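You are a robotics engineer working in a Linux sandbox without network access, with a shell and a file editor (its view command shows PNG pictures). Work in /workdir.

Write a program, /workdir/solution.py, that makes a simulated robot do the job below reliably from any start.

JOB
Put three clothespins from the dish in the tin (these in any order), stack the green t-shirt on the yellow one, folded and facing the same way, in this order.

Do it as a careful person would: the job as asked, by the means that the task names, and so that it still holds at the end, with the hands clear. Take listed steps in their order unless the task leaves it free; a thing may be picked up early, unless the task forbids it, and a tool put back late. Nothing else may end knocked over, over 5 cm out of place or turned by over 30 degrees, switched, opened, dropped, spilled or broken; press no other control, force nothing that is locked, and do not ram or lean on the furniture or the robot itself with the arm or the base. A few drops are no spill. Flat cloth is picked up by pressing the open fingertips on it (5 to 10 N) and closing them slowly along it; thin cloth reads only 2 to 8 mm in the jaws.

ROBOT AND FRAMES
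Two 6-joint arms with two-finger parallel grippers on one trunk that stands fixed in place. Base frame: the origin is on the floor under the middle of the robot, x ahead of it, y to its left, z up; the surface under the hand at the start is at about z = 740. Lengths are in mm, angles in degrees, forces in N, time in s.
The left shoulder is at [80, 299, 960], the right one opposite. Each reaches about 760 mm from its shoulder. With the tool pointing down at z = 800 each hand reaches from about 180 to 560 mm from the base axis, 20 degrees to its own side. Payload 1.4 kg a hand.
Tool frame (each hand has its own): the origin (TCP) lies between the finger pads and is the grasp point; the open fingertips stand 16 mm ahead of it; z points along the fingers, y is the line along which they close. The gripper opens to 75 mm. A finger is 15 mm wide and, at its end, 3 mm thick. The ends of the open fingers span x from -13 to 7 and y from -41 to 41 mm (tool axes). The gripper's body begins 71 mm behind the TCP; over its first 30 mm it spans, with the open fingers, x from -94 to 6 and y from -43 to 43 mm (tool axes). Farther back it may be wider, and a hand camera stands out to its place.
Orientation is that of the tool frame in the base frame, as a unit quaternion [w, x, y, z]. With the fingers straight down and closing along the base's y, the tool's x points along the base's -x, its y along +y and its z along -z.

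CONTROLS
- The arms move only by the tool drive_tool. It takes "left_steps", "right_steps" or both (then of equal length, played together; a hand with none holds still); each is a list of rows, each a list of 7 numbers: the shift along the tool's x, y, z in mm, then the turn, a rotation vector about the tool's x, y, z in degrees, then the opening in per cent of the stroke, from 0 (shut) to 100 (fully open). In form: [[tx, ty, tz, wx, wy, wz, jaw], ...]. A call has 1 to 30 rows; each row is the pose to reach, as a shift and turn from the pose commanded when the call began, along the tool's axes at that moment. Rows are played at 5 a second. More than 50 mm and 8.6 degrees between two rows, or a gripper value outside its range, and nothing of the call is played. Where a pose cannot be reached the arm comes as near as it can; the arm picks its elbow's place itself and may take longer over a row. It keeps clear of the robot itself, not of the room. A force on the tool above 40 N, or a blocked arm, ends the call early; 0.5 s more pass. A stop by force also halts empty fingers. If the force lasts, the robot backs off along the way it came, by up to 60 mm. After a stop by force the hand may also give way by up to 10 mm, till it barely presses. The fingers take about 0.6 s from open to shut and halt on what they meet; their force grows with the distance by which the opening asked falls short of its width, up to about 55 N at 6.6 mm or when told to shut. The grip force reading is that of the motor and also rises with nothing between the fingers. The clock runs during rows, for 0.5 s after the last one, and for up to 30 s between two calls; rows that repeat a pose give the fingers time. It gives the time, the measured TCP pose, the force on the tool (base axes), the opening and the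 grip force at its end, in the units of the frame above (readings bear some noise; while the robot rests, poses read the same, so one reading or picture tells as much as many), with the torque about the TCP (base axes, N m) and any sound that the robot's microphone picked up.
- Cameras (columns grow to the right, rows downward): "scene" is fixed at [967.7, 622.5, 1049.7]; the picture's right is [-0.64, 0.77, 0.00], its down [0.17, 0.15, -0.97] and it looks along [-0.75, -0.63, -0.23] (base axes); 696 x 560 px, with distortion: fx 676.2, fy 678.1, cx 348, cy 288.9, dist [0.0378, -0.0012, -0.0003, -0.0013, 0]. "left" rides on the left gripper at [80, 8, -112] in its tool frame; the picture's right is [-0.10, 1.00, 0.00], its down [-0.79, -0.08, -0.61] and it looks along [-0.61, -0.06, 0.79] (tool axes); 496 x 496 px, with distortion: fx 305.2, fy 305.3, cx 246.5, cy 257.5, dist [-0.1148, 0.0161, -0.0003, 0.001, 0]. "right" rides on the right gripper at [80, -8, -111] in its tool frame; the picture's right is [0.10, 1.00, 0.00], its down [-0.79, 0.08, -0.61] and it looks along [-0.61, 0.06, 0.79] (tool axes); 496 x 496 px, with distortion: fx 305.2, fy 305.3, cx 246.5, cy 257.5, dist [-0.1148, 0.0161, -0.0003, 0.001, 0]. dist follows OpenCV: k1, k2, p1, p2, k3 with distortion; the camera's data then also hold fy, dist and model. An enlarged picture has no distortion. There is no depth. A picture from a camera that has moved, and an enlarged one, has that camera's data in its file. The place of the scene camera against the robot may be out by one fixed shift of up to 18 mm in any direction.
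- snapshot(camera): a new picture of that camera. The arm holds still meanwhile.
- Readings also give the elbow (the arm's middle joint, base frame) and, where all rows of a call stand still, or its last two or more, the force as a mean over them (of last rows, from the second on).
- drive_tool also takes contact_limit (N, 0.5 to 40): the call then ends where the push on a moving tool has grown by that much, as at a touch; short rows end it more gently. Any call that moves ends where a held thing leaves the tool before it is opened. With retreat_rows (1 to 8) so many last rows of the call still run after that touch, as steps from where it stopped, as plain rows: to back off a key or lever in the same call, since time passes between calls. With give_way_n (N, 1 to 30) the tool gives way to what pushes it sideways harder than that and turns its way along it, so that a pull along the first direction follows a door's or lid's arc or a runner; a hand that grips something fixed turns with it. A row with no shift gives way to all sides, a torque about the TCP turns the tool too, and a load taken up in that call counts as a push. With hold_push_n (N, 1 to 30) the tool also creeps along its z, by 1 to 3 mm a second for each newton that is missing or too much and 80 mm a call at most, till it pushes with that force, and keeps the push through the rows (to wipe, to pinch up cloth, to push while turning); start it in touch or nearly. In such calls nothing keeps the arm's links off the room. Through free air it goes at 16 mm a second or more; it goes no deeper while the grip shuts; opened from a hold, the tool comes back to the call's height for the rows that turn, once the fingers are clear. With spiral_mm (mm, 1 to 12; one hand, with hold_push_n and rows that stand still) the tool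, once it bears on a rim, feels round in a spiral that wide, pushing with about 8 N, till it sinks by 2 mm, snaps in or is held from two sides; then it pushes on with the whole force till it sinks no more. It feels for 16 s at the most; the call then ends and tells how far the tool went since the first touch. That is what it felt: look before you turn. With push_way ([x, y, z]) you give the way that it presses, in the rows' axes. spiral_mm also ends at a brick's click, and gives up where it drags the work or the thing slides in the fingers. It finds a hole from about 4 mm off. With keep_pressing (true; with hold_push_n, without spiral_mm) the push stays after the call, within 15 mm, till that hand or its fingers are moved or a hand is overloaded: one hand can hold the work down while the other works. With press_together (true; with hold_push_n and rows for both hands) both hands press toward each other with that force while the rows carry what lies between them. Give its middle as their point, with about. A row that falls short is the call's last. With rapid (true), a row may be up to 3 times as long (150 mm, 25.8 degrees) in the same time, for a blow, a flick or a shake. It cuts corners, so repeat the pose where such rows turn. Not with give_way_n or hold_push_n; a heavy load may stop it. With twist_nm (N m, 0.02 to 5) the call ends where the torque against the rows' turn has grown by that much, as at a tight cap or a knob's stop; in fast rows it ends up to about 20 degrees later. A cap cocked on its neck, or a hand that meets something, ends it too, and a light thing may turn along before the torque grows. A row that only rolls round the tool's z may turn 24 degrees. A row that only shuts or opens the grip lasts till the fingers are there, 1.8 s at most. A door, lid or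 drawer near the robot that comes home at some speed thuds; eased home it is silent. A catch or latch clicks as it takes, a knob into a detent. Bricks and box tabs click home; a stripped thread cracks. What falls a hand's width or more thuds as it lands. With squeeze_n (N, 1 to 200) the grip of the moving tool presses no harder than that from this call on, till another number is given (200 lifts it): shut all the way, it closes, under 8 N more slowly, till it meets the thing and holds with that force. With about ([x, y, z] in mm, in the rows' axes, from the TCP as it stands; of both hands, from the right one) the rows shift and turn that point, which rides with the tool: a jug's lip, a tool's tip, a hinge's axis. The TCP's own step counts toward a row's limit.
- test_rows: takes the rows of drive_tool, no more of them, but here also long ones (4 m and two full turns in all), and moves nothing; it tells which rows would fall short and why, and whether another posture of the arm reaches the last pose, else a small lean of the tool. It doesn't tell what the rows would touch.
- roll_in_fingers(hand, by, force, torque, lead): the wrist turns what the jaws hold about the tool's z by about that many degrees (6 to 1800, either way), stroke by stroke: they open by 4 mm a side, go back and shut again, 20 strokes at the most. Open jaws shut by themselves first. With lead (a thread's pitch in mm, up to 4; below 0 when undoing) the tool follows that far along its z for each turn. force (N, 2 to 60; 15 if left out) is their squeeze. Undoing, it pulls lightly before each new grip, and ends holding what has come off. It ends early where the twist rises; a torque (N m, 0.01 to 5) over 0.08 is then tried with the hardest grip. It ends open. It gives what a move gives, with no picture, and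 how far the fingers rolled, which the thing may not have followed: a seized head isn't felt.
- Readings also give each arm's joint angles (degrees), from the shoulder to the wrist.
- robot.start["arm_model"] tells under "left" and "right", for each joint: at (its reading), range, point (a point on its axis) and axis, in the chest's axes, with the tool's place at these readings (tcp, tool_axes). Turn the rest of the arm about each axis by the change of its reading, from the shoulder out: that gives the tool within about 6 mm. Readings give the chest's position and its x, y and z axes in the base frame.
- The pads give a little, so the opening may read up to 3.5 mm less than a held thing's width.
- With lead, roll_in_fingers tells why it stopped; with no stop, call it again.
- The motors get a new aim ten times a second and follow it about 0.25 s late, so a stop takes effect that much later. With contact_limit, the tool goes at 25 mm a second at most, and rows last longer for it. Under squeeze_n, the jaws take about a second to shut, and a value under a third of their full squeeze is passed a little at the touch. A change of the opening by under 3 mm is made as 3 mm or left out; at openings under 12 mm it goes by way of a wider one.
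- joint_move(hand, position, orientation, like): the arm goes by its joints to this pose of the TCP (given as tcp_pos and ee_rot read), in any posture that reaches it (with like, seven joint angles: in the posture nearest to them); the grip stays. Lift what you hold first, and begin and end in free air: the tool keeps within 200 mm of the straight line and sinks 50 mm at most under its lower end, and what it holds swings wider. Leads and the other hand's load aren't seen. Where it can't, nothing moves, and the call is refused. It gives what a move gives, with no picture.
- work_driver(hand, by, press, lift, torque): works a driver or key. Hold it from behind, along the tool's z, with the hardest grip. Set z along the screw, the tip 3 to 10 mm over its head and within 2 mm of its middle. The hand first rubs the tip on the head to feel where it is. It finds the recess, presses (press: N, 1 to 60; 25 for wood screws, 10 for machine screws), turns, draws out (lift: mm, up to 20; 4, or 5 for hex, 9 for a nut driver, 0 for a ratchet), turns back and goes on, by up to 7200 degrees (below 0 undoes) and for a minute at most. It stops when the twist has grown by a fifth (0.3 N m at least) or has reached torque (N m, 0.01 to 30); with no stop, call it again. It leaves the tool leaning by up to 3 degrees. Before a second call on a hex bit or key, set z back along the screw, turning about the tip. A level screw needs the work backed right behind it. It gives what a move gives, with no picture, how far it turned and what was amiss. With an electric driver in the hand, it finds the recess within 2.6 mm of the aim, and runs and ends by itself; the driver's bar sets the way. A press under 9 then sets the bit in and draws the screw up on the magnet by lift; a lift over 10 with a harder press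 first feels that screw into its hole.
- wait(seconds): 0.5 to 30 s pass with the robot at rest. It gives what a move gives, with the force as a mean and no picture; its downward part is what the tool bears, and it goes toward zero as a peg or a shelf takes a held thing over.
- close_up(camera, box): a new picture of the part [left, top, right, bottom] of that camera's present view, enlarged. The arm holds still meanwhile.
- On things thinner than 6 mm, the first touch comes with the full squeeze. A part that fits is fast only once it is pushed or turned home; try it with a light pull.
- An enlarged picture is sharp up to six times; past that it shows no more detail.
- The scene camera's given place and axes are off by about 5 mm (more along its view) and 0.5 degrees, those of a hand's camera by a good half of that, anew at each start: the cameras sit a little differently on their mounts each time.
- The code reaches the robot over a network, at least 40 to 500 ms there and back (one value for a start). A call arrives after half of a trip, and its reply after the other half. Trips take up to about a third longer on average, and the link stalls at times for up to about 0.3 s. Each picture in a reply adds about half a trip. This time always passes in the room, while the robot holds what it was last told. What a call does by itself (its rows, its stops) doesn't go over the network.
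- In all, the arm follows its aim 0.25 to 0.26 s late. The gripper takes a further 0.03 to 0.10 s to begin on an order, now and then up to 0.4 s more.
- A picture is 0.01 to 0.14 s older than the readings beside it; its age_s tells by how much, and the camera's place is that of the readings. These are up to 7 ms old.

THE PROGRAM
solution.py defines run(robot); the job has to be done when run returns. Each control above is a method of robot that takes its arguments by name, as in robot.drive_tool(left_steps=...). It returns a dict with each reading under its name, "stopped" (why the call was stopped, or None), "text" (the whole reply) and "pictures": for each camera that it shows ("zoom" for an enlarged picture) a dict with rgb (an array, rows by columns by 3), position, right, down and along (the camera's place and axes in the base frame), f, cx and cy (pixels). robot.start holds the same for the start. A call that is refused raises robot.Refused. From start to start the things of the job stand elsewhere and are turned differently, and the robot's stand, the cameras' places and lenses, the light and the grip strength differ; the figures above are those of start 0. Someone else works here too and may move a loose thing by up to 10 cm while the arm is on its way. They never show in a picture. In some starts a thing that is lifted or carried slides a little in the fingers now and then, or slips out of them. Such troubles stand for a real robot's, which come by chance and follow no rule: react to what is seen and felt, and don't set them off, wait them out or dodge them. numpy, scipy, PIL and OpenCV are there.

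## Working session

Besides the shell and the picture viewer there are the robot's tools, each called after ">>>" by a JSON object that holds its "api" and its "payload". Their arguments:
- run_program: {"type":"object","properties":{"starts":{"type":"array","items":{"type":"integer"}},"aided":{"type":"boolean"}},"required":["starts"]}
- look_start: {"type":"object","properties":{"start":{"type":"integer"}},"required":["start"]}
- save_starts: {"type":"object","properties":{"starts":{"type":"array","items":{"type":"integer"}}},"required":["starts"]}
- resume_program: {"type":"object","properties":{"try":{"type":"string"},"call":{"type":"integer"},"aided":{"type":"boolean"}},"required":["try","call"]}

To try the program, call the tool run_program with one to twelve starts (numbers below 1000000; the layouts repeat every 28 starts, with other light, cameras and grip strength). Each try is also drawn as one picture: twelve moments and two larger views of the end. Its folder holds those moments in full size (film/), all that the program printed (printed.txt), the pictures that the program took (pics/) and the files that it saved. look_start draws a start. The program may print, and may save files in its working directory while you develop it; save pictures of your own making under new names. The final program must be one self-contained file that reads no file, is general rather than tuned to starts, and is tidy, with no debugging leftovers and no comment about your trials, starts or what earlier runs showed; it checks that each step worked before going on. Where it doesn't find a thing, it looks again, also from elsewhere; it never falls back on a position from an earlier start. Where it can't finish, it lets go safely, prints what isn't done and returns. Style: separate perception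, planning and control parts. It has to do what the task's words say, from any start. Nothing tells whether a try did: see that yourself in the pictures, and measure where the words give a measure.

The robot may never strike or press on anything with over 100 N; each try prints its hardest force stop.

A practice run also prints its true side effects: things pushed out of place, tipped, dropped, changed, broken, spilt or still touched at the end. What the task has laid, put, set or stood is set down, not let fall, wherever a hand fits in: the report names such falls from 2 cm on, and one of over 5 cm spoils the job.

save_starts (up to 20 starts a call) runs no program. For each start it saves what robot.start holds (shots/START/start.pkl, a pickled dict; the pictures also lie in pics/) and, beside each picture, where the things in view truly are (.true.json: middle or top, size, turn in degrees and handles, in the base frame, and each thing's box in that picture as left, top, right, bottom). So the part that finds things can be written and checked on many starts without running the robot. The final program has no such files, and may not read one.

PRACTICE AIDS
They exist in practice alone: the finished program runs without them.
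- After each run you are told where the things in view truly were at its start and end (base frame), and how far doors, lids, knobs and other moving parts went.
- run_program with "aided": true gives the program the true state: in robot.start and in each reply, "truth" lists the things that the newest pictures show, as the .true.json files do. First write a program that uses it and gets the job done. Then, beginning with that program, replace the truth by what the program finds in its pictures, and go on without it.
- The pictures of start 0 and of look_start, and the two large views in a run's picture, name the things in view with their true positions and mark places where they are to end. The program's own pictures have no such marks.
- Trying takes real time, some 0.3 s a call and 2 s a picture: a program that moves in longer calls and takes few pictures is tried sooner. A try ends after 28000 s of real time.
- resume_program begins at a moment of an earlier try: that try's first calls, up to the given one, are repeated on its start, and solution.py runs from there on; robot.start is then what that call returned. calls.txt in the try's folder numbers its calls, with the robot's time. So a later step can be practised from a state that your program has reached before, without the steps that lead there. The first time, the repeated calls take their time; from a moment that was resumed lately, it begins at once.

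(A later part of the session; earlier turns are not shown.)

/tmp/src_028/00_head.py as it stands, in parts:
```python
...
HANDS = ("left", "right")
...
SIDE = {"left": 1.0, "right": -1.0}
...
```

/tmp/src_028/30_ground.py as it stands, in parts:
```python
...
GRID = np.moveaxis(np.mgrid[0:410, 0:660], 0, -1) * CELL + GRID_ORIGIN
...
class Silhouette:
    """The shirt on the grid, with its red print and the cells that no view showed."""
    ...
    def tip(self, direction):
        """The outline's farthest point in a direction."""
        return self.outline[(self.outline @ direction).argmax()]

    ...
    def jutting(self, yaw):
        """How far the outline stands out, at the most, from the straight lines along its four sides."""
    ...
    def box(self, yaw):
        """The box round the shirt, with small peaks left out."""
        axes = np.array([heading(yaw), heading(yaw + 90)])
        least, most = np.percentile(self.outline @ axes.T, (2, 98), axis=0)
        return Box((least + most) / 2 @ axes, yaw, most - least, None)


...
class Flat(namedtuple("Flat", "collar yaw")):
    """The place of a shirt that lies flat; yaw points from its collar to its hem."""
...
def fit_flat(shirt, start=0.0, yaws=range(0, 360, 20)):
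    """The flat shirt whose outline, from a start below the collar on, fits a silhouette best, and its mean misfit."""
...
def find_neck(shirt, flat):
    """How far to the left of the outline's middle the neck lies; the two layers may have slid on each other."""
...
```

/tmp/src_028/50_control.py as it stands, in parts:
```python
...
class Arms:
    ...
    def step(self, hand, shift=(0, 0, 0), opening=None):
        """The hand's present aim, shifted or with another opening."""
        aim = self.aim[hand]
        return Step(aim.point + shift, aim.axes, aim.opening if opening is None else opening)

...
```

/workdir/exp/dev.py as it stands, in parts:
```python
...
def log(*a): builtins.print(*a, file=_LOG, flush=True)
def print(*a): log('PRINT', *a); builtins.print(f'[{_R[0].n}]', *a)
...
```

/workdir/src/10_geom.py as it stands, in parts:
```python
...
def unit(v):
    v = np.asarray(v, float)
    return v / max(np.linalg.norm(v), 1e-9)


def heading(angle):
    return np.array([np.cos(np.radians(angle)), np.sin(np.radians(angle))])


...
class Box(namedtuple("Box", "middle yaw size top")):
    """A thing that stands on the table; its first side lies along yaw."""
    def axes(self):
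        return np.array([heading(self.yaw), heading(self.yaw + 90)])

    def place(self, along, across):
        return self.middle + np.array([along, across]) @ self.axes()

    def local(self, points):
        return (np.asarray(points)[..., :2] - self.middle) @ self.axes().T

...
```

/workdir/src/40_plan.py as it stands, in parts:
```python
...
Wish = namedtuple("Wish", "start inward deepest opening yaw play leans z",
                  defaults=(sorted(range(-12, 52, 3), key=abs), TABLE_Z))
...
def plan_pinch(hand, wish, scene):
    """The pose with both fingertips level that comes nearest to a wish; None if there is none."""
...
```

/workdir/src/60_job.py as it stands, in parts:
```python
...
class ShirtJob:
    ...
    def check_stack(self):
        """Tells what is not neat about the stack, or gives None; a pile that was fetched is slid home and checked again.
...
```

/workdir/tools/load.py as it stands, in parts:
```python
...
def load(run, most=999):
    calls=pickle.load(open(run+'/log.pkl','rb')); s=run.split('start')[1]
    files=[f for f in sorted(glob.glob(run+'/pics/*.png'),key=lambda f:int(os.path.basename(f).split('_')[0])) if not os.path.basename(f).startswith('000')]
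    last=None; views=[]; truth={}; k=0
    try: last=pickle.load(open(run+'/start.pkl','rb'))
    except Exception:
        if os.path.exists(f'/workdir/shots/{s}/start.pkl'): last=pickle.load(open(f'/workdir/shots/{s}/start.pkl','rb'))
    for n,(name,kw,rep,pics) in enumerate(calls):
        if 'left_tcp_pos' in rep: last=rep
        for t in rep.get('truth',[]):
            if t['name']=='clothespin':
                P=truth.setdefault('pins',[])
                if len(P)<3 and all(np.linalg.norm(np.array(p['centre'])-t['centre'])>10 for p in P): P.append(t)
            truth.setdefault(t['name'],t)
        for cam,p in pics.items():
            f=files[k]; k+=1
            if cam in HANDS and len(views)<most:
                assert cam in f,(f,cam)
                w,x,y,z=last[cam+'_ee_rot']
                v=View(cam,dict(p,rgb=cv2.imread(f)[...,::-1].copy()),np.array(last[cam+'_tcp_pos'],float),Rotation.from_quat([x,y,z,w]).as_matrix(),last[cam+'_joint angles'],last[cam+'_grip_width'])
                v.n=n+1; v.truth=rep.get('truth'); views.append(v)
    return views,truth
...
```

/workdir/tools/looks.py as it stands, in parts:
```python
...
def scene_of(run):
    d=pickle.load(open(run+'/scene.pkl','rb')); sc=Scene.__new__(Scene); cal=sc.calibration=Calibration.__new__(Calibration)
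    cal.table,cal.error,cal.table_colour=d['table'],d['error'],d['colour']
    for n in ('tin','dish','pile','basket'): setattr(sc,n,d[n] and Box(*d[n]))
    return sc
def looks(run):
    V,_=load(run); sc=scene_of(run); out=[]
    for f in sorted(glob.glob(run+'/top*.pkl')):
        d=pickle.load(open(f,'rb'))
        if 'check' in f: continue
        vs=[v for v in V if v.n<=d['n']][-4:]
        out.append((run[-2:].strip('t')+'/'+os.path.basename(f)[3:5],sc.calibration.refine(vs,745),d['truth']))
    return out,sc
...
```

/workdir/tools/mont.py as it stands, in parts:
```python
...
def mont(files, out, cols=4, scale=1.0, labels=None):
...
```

View /workdir/v/p.jpg

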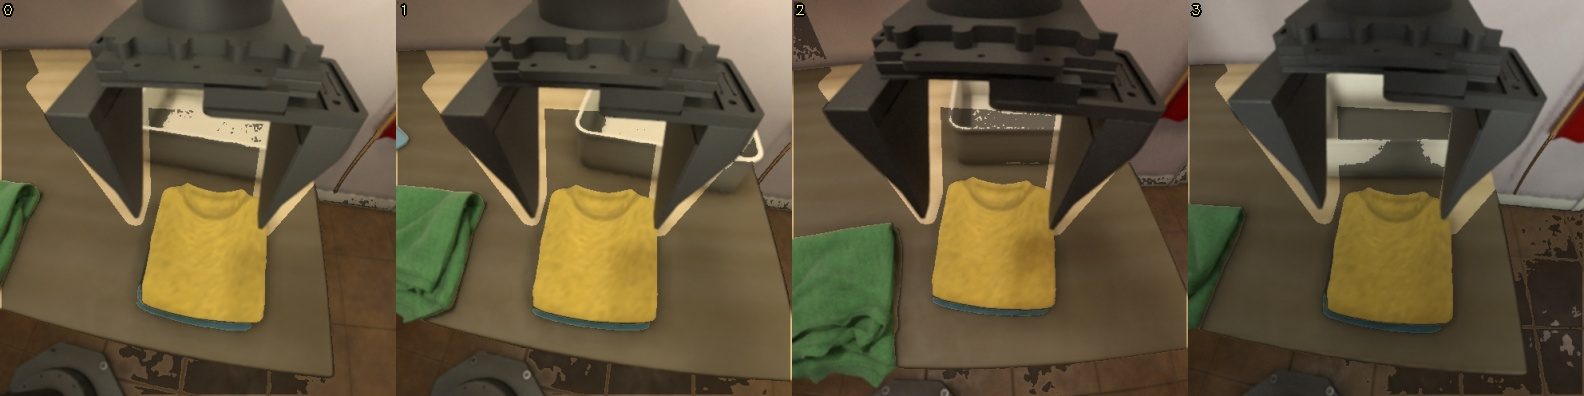

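```bash
cd /workdir && sed -n '/LOOK 10 /,/PRINT/p' runs/029_start39/log.txt | cut -c1-170 | grep -v "^#.*snap"; echo; sed -n '/LOOK 7 /,/PRINT/p' runs/029_start31/log.txt | cut -c1-190 | tail -9; echo;  sed -n '/LOOK 15 /,/PRINT/p' runs/029_start31/log.txt | cut -c1-150 | tail -13; grep -h "BED" runs/029_start3[19]/log.txt; grep -E "INSIDE|PLACE|PRINT" runs/029_start43/log.txt | head -12; cat tools/looks.py | head -12
```

```text
LOOK 10 fold_sides call 216 area 100292 middle [436.  100.7] emblem 0 {'own_corners': [[647.0, 132.0, 759.0], [642.0, 100.0, 766.0], [373.0, -82.0, 748.0], [342.0, 289.0,
NECK -24 -28
#217 t=362.3 real=1951 pinch/make_room r8 R [ 303. -386. 1000.] w75.0 F4 
#218 t=364.9 real=1954 fold_in/pinch r10 L [312. 262. 832.] w35.7 F1 
HOVER left [338.3 284.2] [6. 0. 0.]
PINCH left [345.6 275.7] 38 0.0
#220 t=366.8 real=1960 pinch/press_and_close r4 L [344. 272. 762.] w35.6 F13 
#221 t=368.6 real=1974 press_and_close/shut r6 L [338. 272. 772.] w3.1 F4 
#222 t=371.9 real=2000 fold_in/fold_over r14 L [327.  31. 777.] w3.1 F3 
#223 t=374.3 real=2014 fold_over/let_go r9 L [277. -14. 945.] w24.1 F2 
#224 t=377.2 real=2017 pinch/make_room r11 L [ 297.  471. 1000.] w75.0 F6 
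#225 t=380.2 real=2019 fold_in/pinch r12 R [367. -75. 837.] w36.1 F2 
HOVER right [367.  -74.7] [2. 0. 0.]
PINCH right [368.5 -74.8] 2 0.0
#227 t=381.9 real=2029 pinch/press_and_close r4 R [367. -73. 758.] w36.0 F14 
#228 t=383.7 real=2047 press_and_close/shut r6 R [367. -75. 766.] w2.2 F2 
#229 t=385.7 real=2067 fold_in/fold_over r7 R [334.  -2. 773.] w2.2 F1 
#230 t=388.0 real=2085 fold_over/let_go r8 R [331.  23. 940.] w24.4 F5 
#231 t=390.4 real=2088 fold_in_again/look_at_shirt r9 L [ 291.  205. 1061.] w75.0 F3 R [ 290.  -63. 1058.] w75.0 F2 
#234 t=392.6 real=2092 fold_in_again/look_at_shirt r7 L [ 482.  208. 1053.] w75.0 F5 R [ 478.  -64. 1049.] w75.0 F5 
LOOK 11 fold_in_again call 236 area 70772 middle [447.3  77.4] emblem 0 {'own_corners': [[638.0, 115.0, 748.0], [635.0, 102.0, 762.0], [337.0, 22.0, 768.0], [334.0, 50.0,
PRINT Trying again: a hand does not reach its place on the t-shirt.

#173 t=311.2 real=1649 fold_over/let_go r9 L [583.  63. 937.] w18.3 F6 
#174 t=313.9 real=1651 pinch/make_room r10 L [ 300.  384. 1001.] w75.0 F5 
#175 t=317.8 real=1655 fold_in/pinch r16 R [ 635. -105.  832.] w27.6 F1 
HOVER right [664.2 -99.1] [  6. -12.  10.]
PINCH right [ 669.9 -111.5] 37 0.0
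#177 t=319.6 real=1660 pinch/press_and_close r4 R [ 660. -114.  759.] w27.6 F4 
#178 t=321.6 real=1685 press_and_close/shut r6 R [ 660. -114.  764.] w1.8 F8 
#179 t=324.1 real=1725 fold_in/fold_over r7 R [635.  24. 773.] w0.3 F1 stopped in row 7 (right hand): the held thing left the tool; the commanded pose is now the measured one
PRINT Trying again: a move was stopped: stopped in row 7 (right hand): the held thing left the tool; the commanded pose is now the measured one.

#311 t=543.6 real=2785 fold_over/let_go r9 L [575.  39. 936.] w18.3 F4 
#312 t=546.3 real=2788 pinch/make_room r10 L [302. 385. 999.] w75.0 F3 
#313 t=550.0 real=2791 fold_in/pinch r15 R [ 612. -132.  834.] w28.2 F3 
HOVER right [ 643.5 -128.5] [ 4. -6. 12.]
PINCH right [ 647.1 -135. ] 28 0.0
#315 t=551.8 real=2794 pinch/press_and_close r4 R [ 634. -137.  760.] w28.2 F2 
#316 t=553.7 real=2804 press_and_close/shut r6 R [ 635. -136.  766.] w0.0 F10 
#317 t=555.4 real=2806 fold_in/pinch r5 R [ 618. -138.  832.] w28.2 F3 
HOVER right [ 643.5 -128.5] [ 6. -6. 12.]
PINCH right [ 648.  -123.1] 31 3.0
#319 t=557.3 real=2810 pinch/press_and_close r4 R [ 636. -125.  757.] w28.2 F2 
#320 t=559.2 real=2820 press_and_close/shut r6 R [ 636. -126.  760.] w0.0 F2 
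PRINT Trying again: a pinch caught no cloth.
BED Flat(collar=array([235.5, -29. ]), yaw=8)
BED Flat(collar=array([236.6,  81.1]), yaw=4)
INSIDE 0.0
PLACE [-27.  -0.] 763.0
PRINT Trying again: a move was stopped: stopped in row 6 (left hand): the held thing left the tool; the commanded pose is now the measured one.
INSIDE 0.0
PLACE [-27.  -0.] 763.0
PLACE [-27.  -0.] 763.0
INSIDE 1.01
PLACE [27.  0.] 763.0
PLACE [27. -0.] 763.0
INSIDE 2.0
PLACE [0. 0.] 763.0
PLACE [0. 0.] 763.0
"""exec after load.py: looks(run) -> [(tag, views, truth)], scene"""
import re
def scene_of(run):
    d=pickle.load(open(run+'/scene.pkl','rb')); sc=Scene.__new__(Scene); cal=sc.calibration=Calibration.__new__(Calibration)
    cal.table,cal.error,cal.table_colour=d['table'],d['error'],d['colour']
    for n in ('tin','dish','pile','basket'): setattr(sc,n,d[n] and Box(*d[n]))
    return sc
def looks(run):
    V,_=load(run); sc=scene_of(run); out=[]
    for f in sorted(glob.glob(run+'/top*.pkl')):
        d=pickle.load(open(f,'rb'))
        if 'check' in f: continue
```

```bash
cd /workdir && cat > /tmp/t17.py <<'E'
import sys,glob,cv2,re; sys.path.insert(0,'/workdir/tools'); from mont import mont
ims=[];L=[]
for f in sorted(glob.glob('runs/029_start31/hov3[01]*.jpg'))+sorted(glob.glob('runs/029_start31/hov17*.jpg')): ims.append(cv2.imread(f)); L.append(f[-10:])
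F=sorted(glob.glob('runs/029_start43/pics/*left.png'))
for f in F[8:24]: 
    im=cv2.imread(f)[::-1,::-1]; ims.append(im[130:,60:-60].copy()); L.append(f.split('/')[-1])
mont(ims,'v/p.jpg',7,0.74,L)
E
python3 /tmp/t17.py
```

```text
(no output)
```

View /workdir/v/p.jpg

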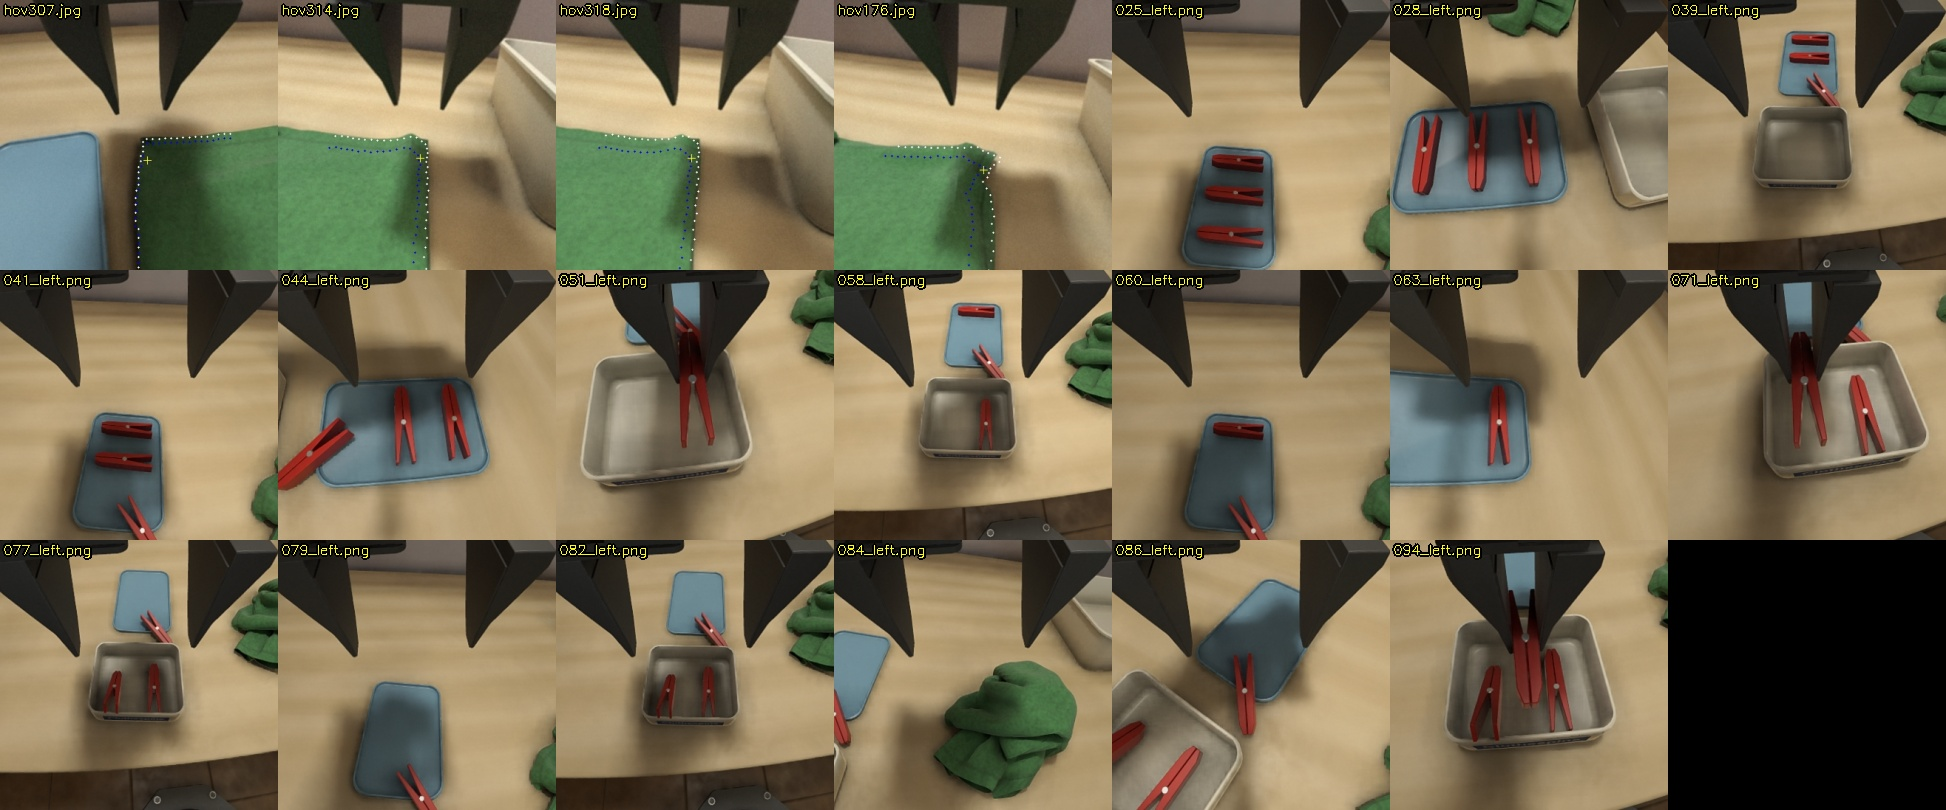

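```bash
cd /workdir && cat > /tmp/t18.py <<'E'
exec(open('/workdir/tools/load.py').read()); exec(open('/workdir/tools/looks.py').read())
def sil(f):
    d=pickle.load(open(f,'rb')); u=lambda k: np.unpackbits(d[k])[:410*660].reshape(410,660).astype(bool)
    return Silhouette(u('mask'),u('emblem'),u('unseen')), d['truth']
run='runs/029_start39'; sc=scene_of(run); strip,_=sil(run+'/top11_fold_in_again.pkl')
flat=fit_flat(sil(run+'/top09_do.pkl')[0],0,(4,))[0]; yaw=flat.yaw; print(flat, strip.box(yaw), sc.basket)
along,across=flat.axes()
for hand in HANDS:
    way=unit(along+across*SIDE[hand]); w=Wish(strip.tip(way)-way*20,-way,48,46.0,yaw-SIDE[hand]*55,10,(45,48,51)); p=plan_pinch(hand,w,sc)
    print(hand,w.start,p and p.spot, strip.tip(across*SIDE[hand]))
E
timeout 200 python3 /tmp/t18.py; cat > /tmp/t19.py <<'E'
import sys,glob,cv2,re; sys.path.insert(0,'/workdir/tools'); from mont import mont
ims=[];L=[]
key=lambda f:int(re.search(r'(\d+)',f.split('/')[-1]).group(1))
for R in sorted(glob.glob('runs/029_*')):
    F=sorted(glob.glob(R+'/top*.jpg'),key=key)
    for a,b in zip(F,F[1:]):
        if 'fold_in_again' in a and 'fold_in_again' not in b:
            for f in (a,b):
                im=cv2.imread(f); ims.append(im[40:310,80:240].copy()); L.append(R[-2:]+' '+str(key(f)))
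mont(ims,'v/p.jpg',10,1.22,L)
E
python3 /tmp/t19.py
```

```text
Flat(collar=array([240. ,  69.9]), yaw=np.float64(4.560281411775463)) Box(middle=array([463.3,  78. ]), yaw=np.float64(4.560281411775463), size=array([422.9, 197. ]), top=None) Box(middle=array([ 718., -252.]), yaw=np.float64(-86.5), size=(324.0, 254.0), top=840.0)
left [653.  144.8] [653.  144.8] [288. 164.]
right [662.8  73. ] None [334. -32.]
```

View /workdir/v/p.jpg

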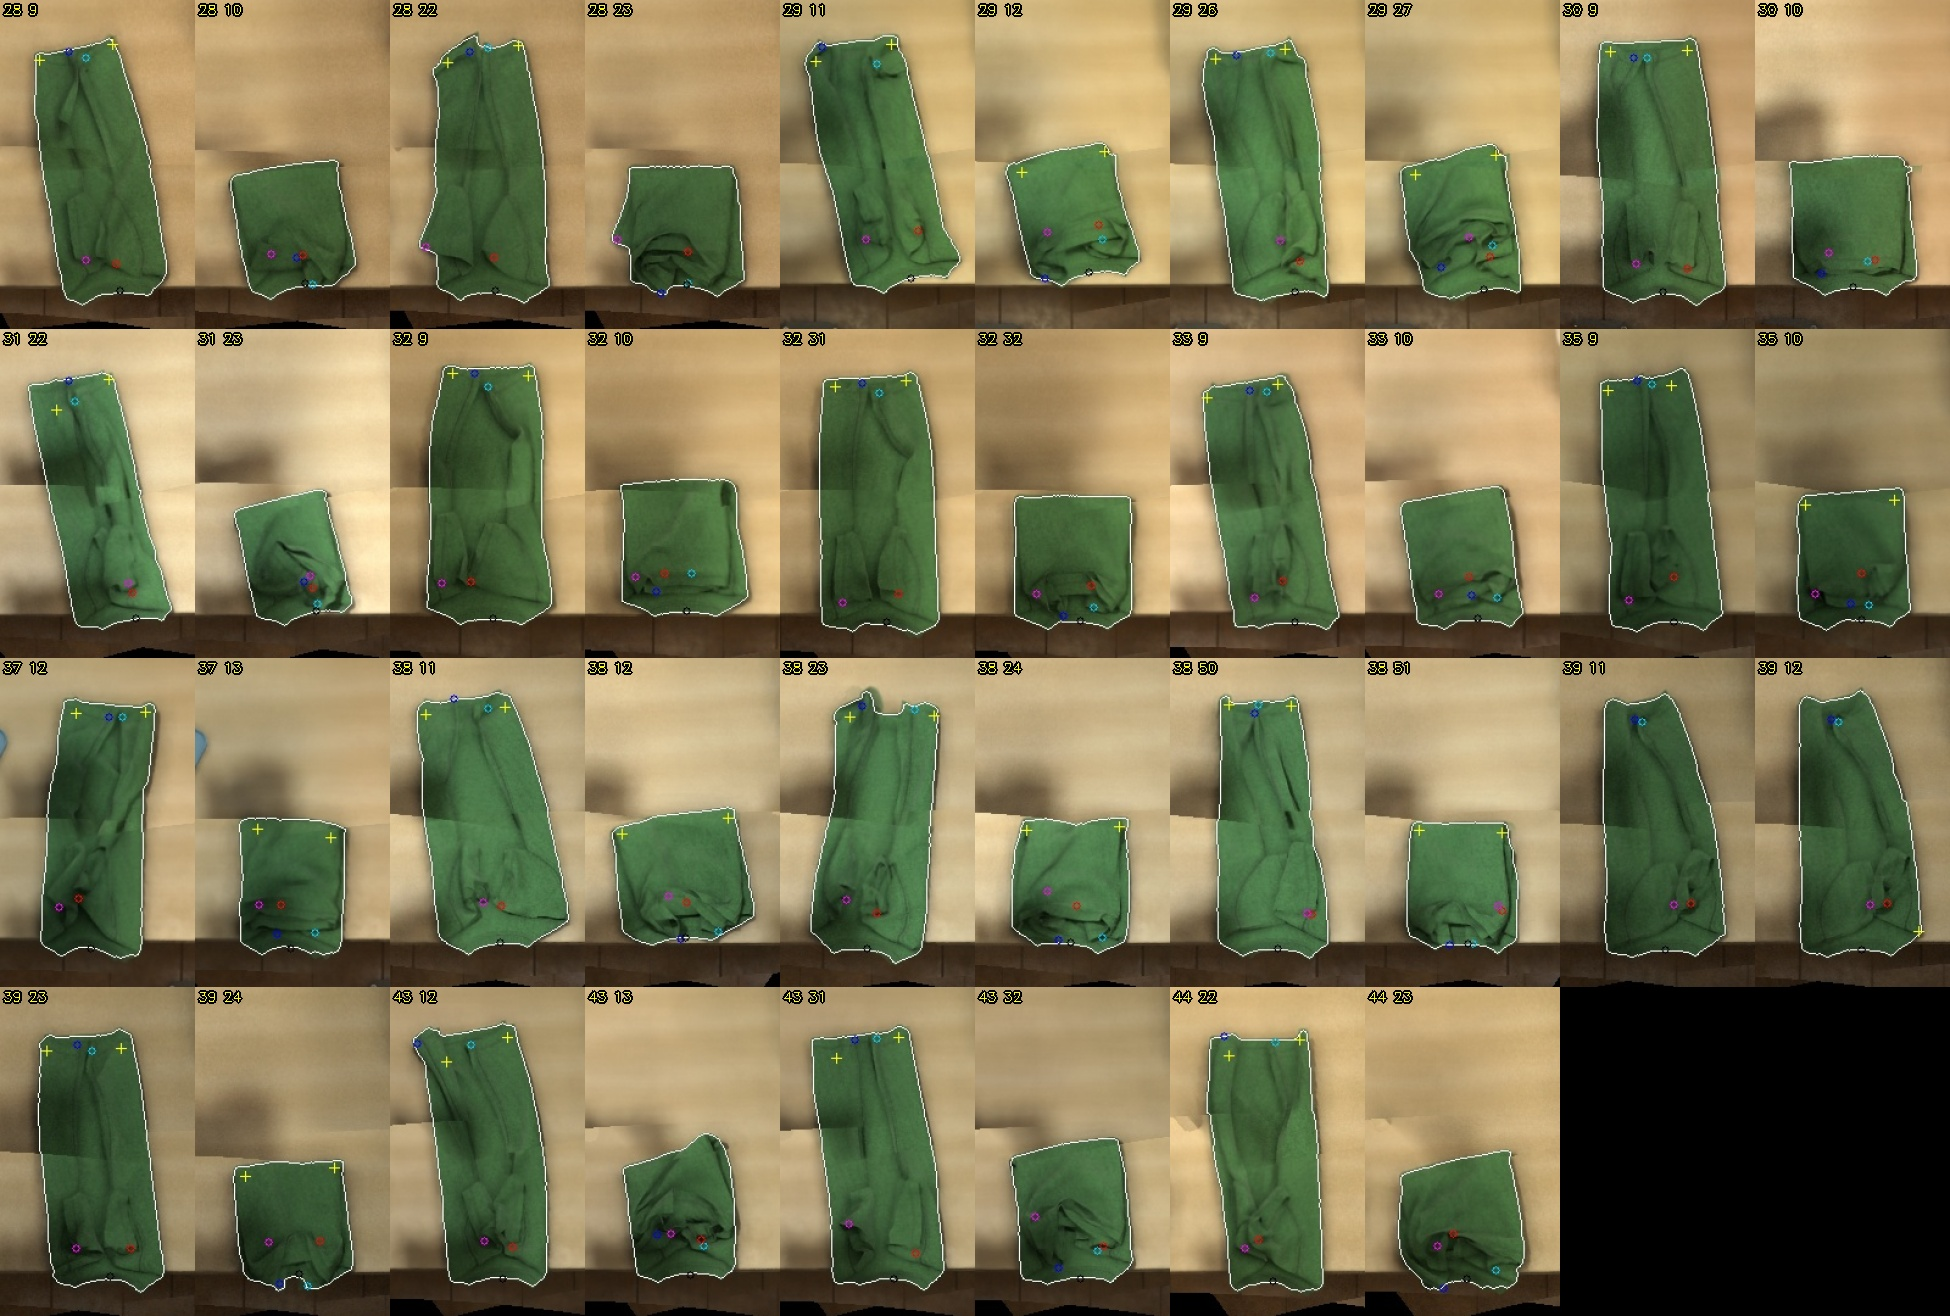

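```bash
cd /workdir && cat >> tools/looks.py <<'E'
def sil(f):
    d=pickle.load(open(f,'rb')); u=lambda k: np.unpackbits(d[k])[:410*660].reshape(410,660).astype(bool)
    return Silhouette(u('mask'),u('emblem'),u('unseen')), d['truth']
key=lambda f:int(re.search(r'(\d+)',f.split('/')[-1]).group(1))
E
cat > /tmp/t18.py <<'E'
exec(open('/workdir/tools/load.py').read()); exec(open('/workdir/tools/looks.py').read())
for run in sorted(glob.glob('runs/02[89]_*')):
    sc=scene_of(run); F=sorted(glob.glob(run+'/top*.pkl'),key=key)
    for i,f in enumerate(F):
        if not ('fold_in_again' in f or 'fold_hem' in f): continue
        strip,_=sil(f); yaw=fit_flat(sil([g for g in F[:i] if '_do' in g][-1])[0],0,(4,))[0].yaw
        along,across=heading(yaw),heading(yaw+90); out=[]
        for hand in HANDS:
            way=unit(along+across*SIDE[hand])
            for inw,leans in ((-way,(45,48,51)),(-way,(45,48,51,42,39,36,33,30)),(-along,(45,48,51,42,39,36,33,30))):
                w=Wish(strip.tip(way)-way*20,inw,48,46.0,yaw-SIDE[hand]*55,10,leans); p=plan_pinch(hand,w,sc)
                out.append(p and (round(np.linalg.norm(p.spot-w.start)),round(np.degrees(np.arccos(-p.step.axes[2,2])))))
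        if any(o is None or o[0] for o in out): print(run[5:],key(f),out[:3],out[3:])
E
timeout 500 python3 /tmp/t18.py
```

```text
028_start34 8 [(12, 45), (0, 42), (0, 42)] [(0, 51), (0, 51), (0, 51)]
028_start40 9 [(0, 45), (0, 45), (0, 45)] [(4, 48), (4, 48), (4, 45)]
028_start41 9 [(4, 45), (0, 42), (0, 42)] [(0, 45), (0, 45), (0, 45)]
028_start42 9 [(8, 51), (0, 42), (0, 42)] [(0, 51), (0, 51), (0, 51)]
028_start47 9 [None, (0, 42), (0, 42)] [(0, 48), (0, 48), (0, 48)]
028_start54 6 [(16, 45), (0, 42), (0, 42)] [(0, 45), (0, 45), (0, 45)]
029_start31 22 [(28, 45), (0, 42), (0, 42)] [(0, 51), (0, 51), (0, 51)]
029_start35 9 [(0, 45), (0, 45), (0, 45)] [(8, 51), (8, 51), (12, 51)]
029_start37 12 [(12, 45), (0, 42), (0, 42)] [(0, 48), (0, 48), (0, 48)]
029_start39 11 [(0, 45), (0, 45), (0, 45)] [None, None, (24, 51)]
029_start39 23 [(0, 45), (0, 45), (0, 45)] [(8, 51), (8, 51), (12, 48)]
029_start43 11 [None, (0, 42), (0, 42)] [(0, 45), (0, 45), (0, 45)]
029_start43 12 [(44, 45), (0, 42), (0, 42)] [(0, 45), (0, 45), (0, 45)]
029_start43 31 [(32, 45), (0, 42), (0, 42)] [(0, 45), (0, 45), (0, 45)]
029_start44 22 [(20, 45), (0, 42), (0, 42)] [(0, 45), (0, 45), (0, 45)]
```

```bash
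cd /workdir && cat > /tmp/t20.py <<'E'
exec(open('/workdir/tools/load.py').read()); exec(open('/workdir/tools/looks.py').read())
def jut2(s,yaw):
    out_=[]
    for side in range(4):
        out, sideways = ((GRID[s.mask] - s.middle) @ heading(yaw + 90 * side + more) for more in (0, 90))
        places = np.linspace(*np.percentile(sideways, (6, 94)), 30)
        profile = np.array([out[np.abs(sideways - place) < 3].max() for place in places])
        out_.append(profile.max()-np.median(profile))
    return np.array(out_)
ims=[];L=[]
for run in sorted(glob.glob('runs/02[89]_*')):
    sc=scene_of(run); F=sorted(glob.glob(run+'/top*check_stack.pkl'),key=key); last=-9
    for f in F:
        s,_=sil(f)
        box = min((s.box(sc.pile.yaw + more) for more in range(-10, 11)), key=lambda box: np.prod(box.size))
        j=min((jut2(s,box.yaw+m) for m in range(-4,5)),key=lambda j:j.max())
        if key(f)==last+1: L[-1]+=f' > {j.max():.0f}'; continue
        last=key(f)
        im=cv2.imread(f[:-4]+'.jpg'); c=np.argwhere((im>235).all(-1)).mean(0).astype(int)
        im=cv2.resize(im[c[0]-72:c[0]+72,c[1]-66:c[1]+66],None,fx=1.85,fy=1.85); ims.append(im)
        cv2.putText(im,' '.join(f'{x:.0f}' for x in j)+f' f{s.area/np.prod(box.size):.2f} {box.size[0]:.0f}x{box.size[1]:.0f}',(3,260),0,0.45,(255,255,255),1)
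        L.append(f'{run[-2:]}/{key(f)} old {s.jutting(box.yaw):.0f} new {j.max():.0f}')
mont(ims,'v/p.jpg',8,1.0,L)
E
timeout 500 python3 /tmp/t20.py
```

```text
(no output)
```

View /workdir/v/p.jpg

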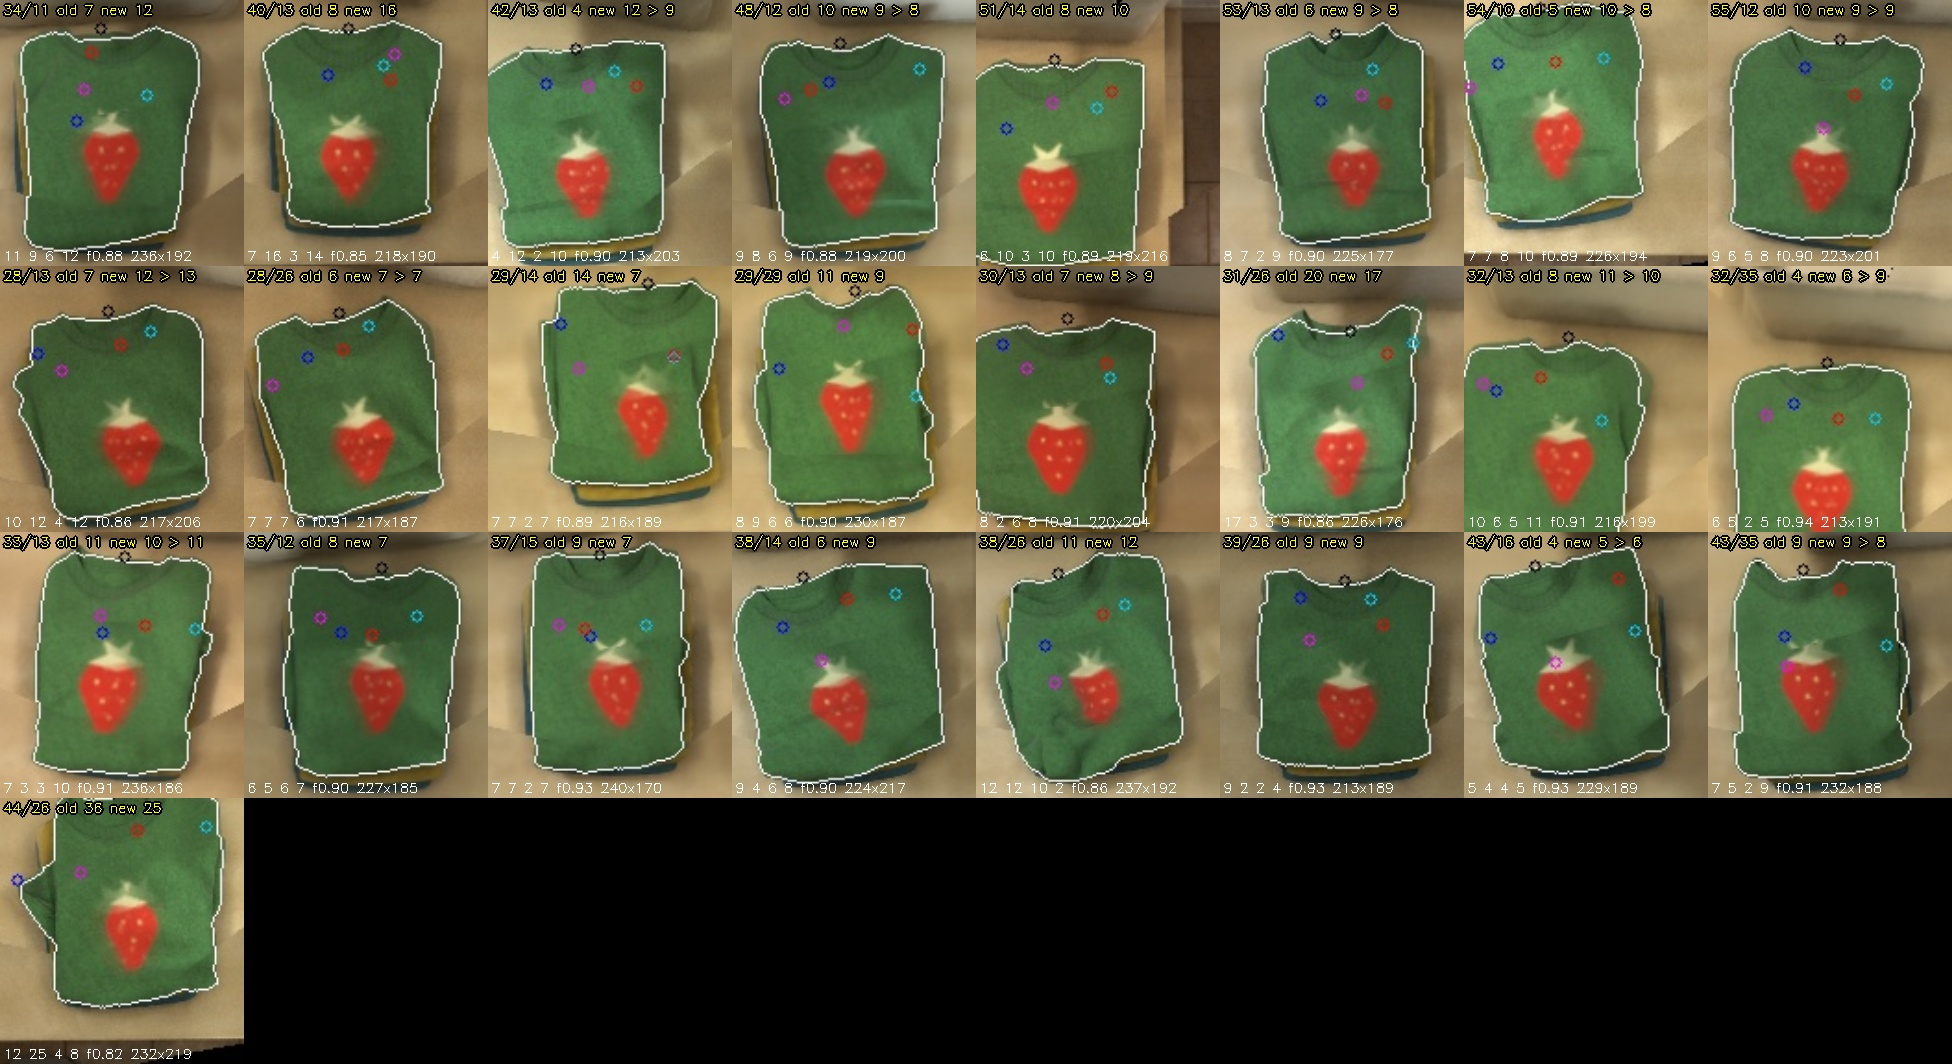

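```bash
cd /workdir && cat > /tmp/t21.py <<'E'
exec(open('/workdir/tools/load.py').read()); exec(open('/workdir/tools/looks.py').read())
FULL=HALF_NECK.copy(); R=[]
for run in sorted(glob.glob('runs/02[89]_*')):
    sc=scene_of(run); F=sorted(glob.glob(run+'/top*check_stack.pkl'),key=key); last=-9
    for f in F:
        s,t=sil(f)
        if key(f)==last+1: continue
        last=key(f)
        box = min((s.box(sc.pile.yaw + more) for more in range(-10, 11)), key=lambda box: np.prod(box.size))
        flat=Flat(box.place(box.size[0]/2,0),box.yaw+180); e=[]
        for n in (4,5,6):
            HALF_NECK=FULL[:n]; e.append(-find_neck(s,flat))
        pr=box.local(GRID[s.emblem].mean(0)); tn=box.local(np.array(t['neck']))
        R.append([tn[1],pr[1],*e]); print(run[-2:],key(f),'true',tn.round(),'L/2',round(box.size[0]/2),'print',pr.round(),'dist',round(tn[0]-pr[0]),round(box.size[0]/2-pr[0]),'notch',np.round(e),'z',t['neck'][2],t['top_z'])
R=np.array(R); print((R[:,1:]-R[:,:1]).mean(0),(R[:,1:]-R[:,:1]).std(0),R[:,0].mean(),R[:,0].std())
E
timeout 500 python3 /tmp/t21.py
```

```text
34 11 true [121.  10.] L/2 118 print [-24.   2.] dist 145 143 notch [4. 4. 5.] z 770.0 821.0
40 13 true [106.   5.] L/2 109 print [-39.   5.] dist 145 148 notch [7. 5. 5.] z 783.0 823.0
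42 13 true [103.  -7.] L/2 107 print [-42.  -4.] dist 145 148 notch [ -7.  -8. -11.] z 783.0 816.0
48 12 true [106.  10.] L/2 110 print [-42.   5.] dist 148 152 notch [7. 9. 6.] z 783.0 824.0
51 14 true [113. -12.] L/2 109 print [-33.   1.] dist 146 143 notch [-9. -9. -7.] z 771.0 819.0
53 13 true [111.   2.] L/2 113 print [-44.  -5.] dist 154 156 notch [2. 4. 2.] z 793.0 823.0
54 10 true [115.   3.] L/2 113 print [-32.   7.] dist 147 145 notch [ 6.  2. -1.] z 783.0 825.0
55 12 true [107.  -8.] L/2 112 print [-43.  -5.] dist 150 155 notch [-5. -6. -6.] z 783.0 818.0
28 13 true [109.  -8.] L/2 108 print [-43. -10.] dist 152 151 notch [-7. -6. -9.] z 783.0 820.0
28 26 true [105.  -9.] L/2 108 print [-44.  -3.] dist 150 153 notch [-8. -4. -2.] z 783.0 820.0
29 14 true [109. -21.] L/2 108 print [-38. -13.] dist 148 146 notch [-3. -2. -8.] z 781.0 826.0
29 29 true [114. -23.] L/2 115 print [-15.  -6.] dist 129 130 notch [-14.  -7.  -8.] z 765.0 827.0
30 13 true [114.  -7.] L/2 110 print [-32.   1.] dist 146 142 notch [-7. -6. -8.] z 768.0 818.0
31 26 true [ 88. -14.] L/2 113 print [-50.  -6.] dist 138 163 notch [ 4. -3.  1.] z 784.0 825.0
32 13 true [115. -17.] L/2 108 print [-24. -14.] dist 139 132 notch [20. 16.  4.] z 766.0 824.0
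32 35 true [109.  -8.] L/2 106 print [-38.   1.] dist 147 144 notch [ 6.  7. -1.] z 779.0 819.0
33 13 true [117.   6.] L/2 118 print [-32.  12.] dist 148 150 notch [ 3. -3. -1.] z 780.0 821.0
35 12 true [114.  -4.] L/2 114 print [-23. -10.] dist 137 137 notch [ 9. 10.  4.] z 770.0 819.0
37 15 true [113.   5.] L/2 120 print [-35.  -7.] dist 148 155 notch [3. 1. 2.] z 783.0 824.0
38 14 true [109.  24.] L/2 112 print [-37.   7.] dist 146 149 notch [30. 22. 19.] z 783.0 822.0
38 26 true [106.  17.] L/2 118 print [-30.  -9.] dist 137 149 notch [22.  3.  1.] z 783.0 835.0
39 26 true [97.  3.] L/2 106 print [-46.  -5.] dist 142 152 notch [3. 3. 1.] z 784.0 824.0
43 16 true [113.  19.] L/2 115 print [-30.   8.] dist 143 144 notch [12.  8. -4.] z 783.0 819.0
43 35 true [108.  19.] L/2 116 print [-22.  12.] dist 129 138 notch [24. 12. 10.] z 767.0 818.0
44 26 true [114.   4.] L/2 116 print [-40.  -6.] dist 154 156 notch [ 2.  1. -8.] z 783.0 823.0
[-1.2  4.6  2.6 -0.2] [ 9.8  9.4 10.3  9.9] -0.42168123070381114 12.551338463403585
```

```bash
cd /workdir && cat > /tmp/t22.py <<'E'
exec(open('/workdir/tools/load.py').read())
D=[]
for run in sorted(glob.glob('runs/02[89]_*')):
    calls=pickle.load(open(run+'/log.pkl','rb')); best=None
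    for name,kw,rep,p in calls[:130]:
        T=rep.get('truth') or []; tin=[t for t in T if t['name']=='tin']; P=[t for t in T if t['name']=='clothespin']
        if tin and len(P)==3 and all(np.linalg.norm(np.subtract(p['centre'],tin[0]['centre'])[:2])<55 and p['centre'][2]<780 for p in P): best=(tin[0],P)
    if best:
        b=Box(np.array(best[0]['centre'][:2]),best[0]['yaw'],None,None); l=np.array([b.local(np.array(p['centre'])) for p in best[1]]); D+=list(l[:,1]); print(run[-2:],l[:,1].round(),np.sort(l[:,0]).round(),round(b.middle[1]),end=' | ')
print(np.mean(D),np.std(D))
E
timeout 300 python3 /tmp/t22.py
```

```text
34 [-4. -2. -4.] [-27.   1.  28.] 347 | 36 [-11.  -8. -12.] [-27.  -0.  34.] 250 | 40 [ 6. -1. -0.] [-29.  -2.  28.] 383 | 41 [-6. -6. -1.] [-28.  -1.  25.] 301 | 42 [-2. -2. -0.] [-35.  -1.  27.] 232 | 46 [-6. -8. -7.] [-30.  -0.  26.] 334 | 47 [-4. -4.  2.] [-28.   2.  31.] 233 | 48 [-5. -4. -5.] [-29.  -1.  25.] 199 | 51 [-7. -5. -4.] [-28.   1.  28.] 449 | 53 [-4. -1. -1.] [-25.   4.  31.] 299 | 54 [ 8.  9. -1.] [-37. -11.  36.] 168 | 55 [-3.  2.  0.] [-30.   0.  29.] 235 | 28 [-3. -3. -2.] [-29.  -3.  24.] 228 | 29 [-5.  1. -5.] [-27.  -0.  27.] 233 | 30 [-9. -7. -8.] [-30.  -8.  13.] 273 | 31 [-4. -4. -3.] [-27.   1.  27.] 273 | 32 [-7. -1. -2.] [-32.  -6.  24.] 256 | 33 [-12.  -3.  -2.] [-27.   2.  33.] 227 | 35 [-2. -3. -3.] [-28.  -2.  27.] 329 | 37 [-7. -6. -7.] [-27.   1.  26.] 391 | 38 [-9. -4. -3.] [-33.  -4.  23.] 404 | 39 [-10.  -8.  -4.] [-30.  -0.  26.] 370 | 43 [ -5.  -8. -18.] [-32.   0.  29.] 161 | 44 [-1. -4. -4.] [-25.   2.  29.] 183 | -3.9585503121329015 4.133070967988168
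```

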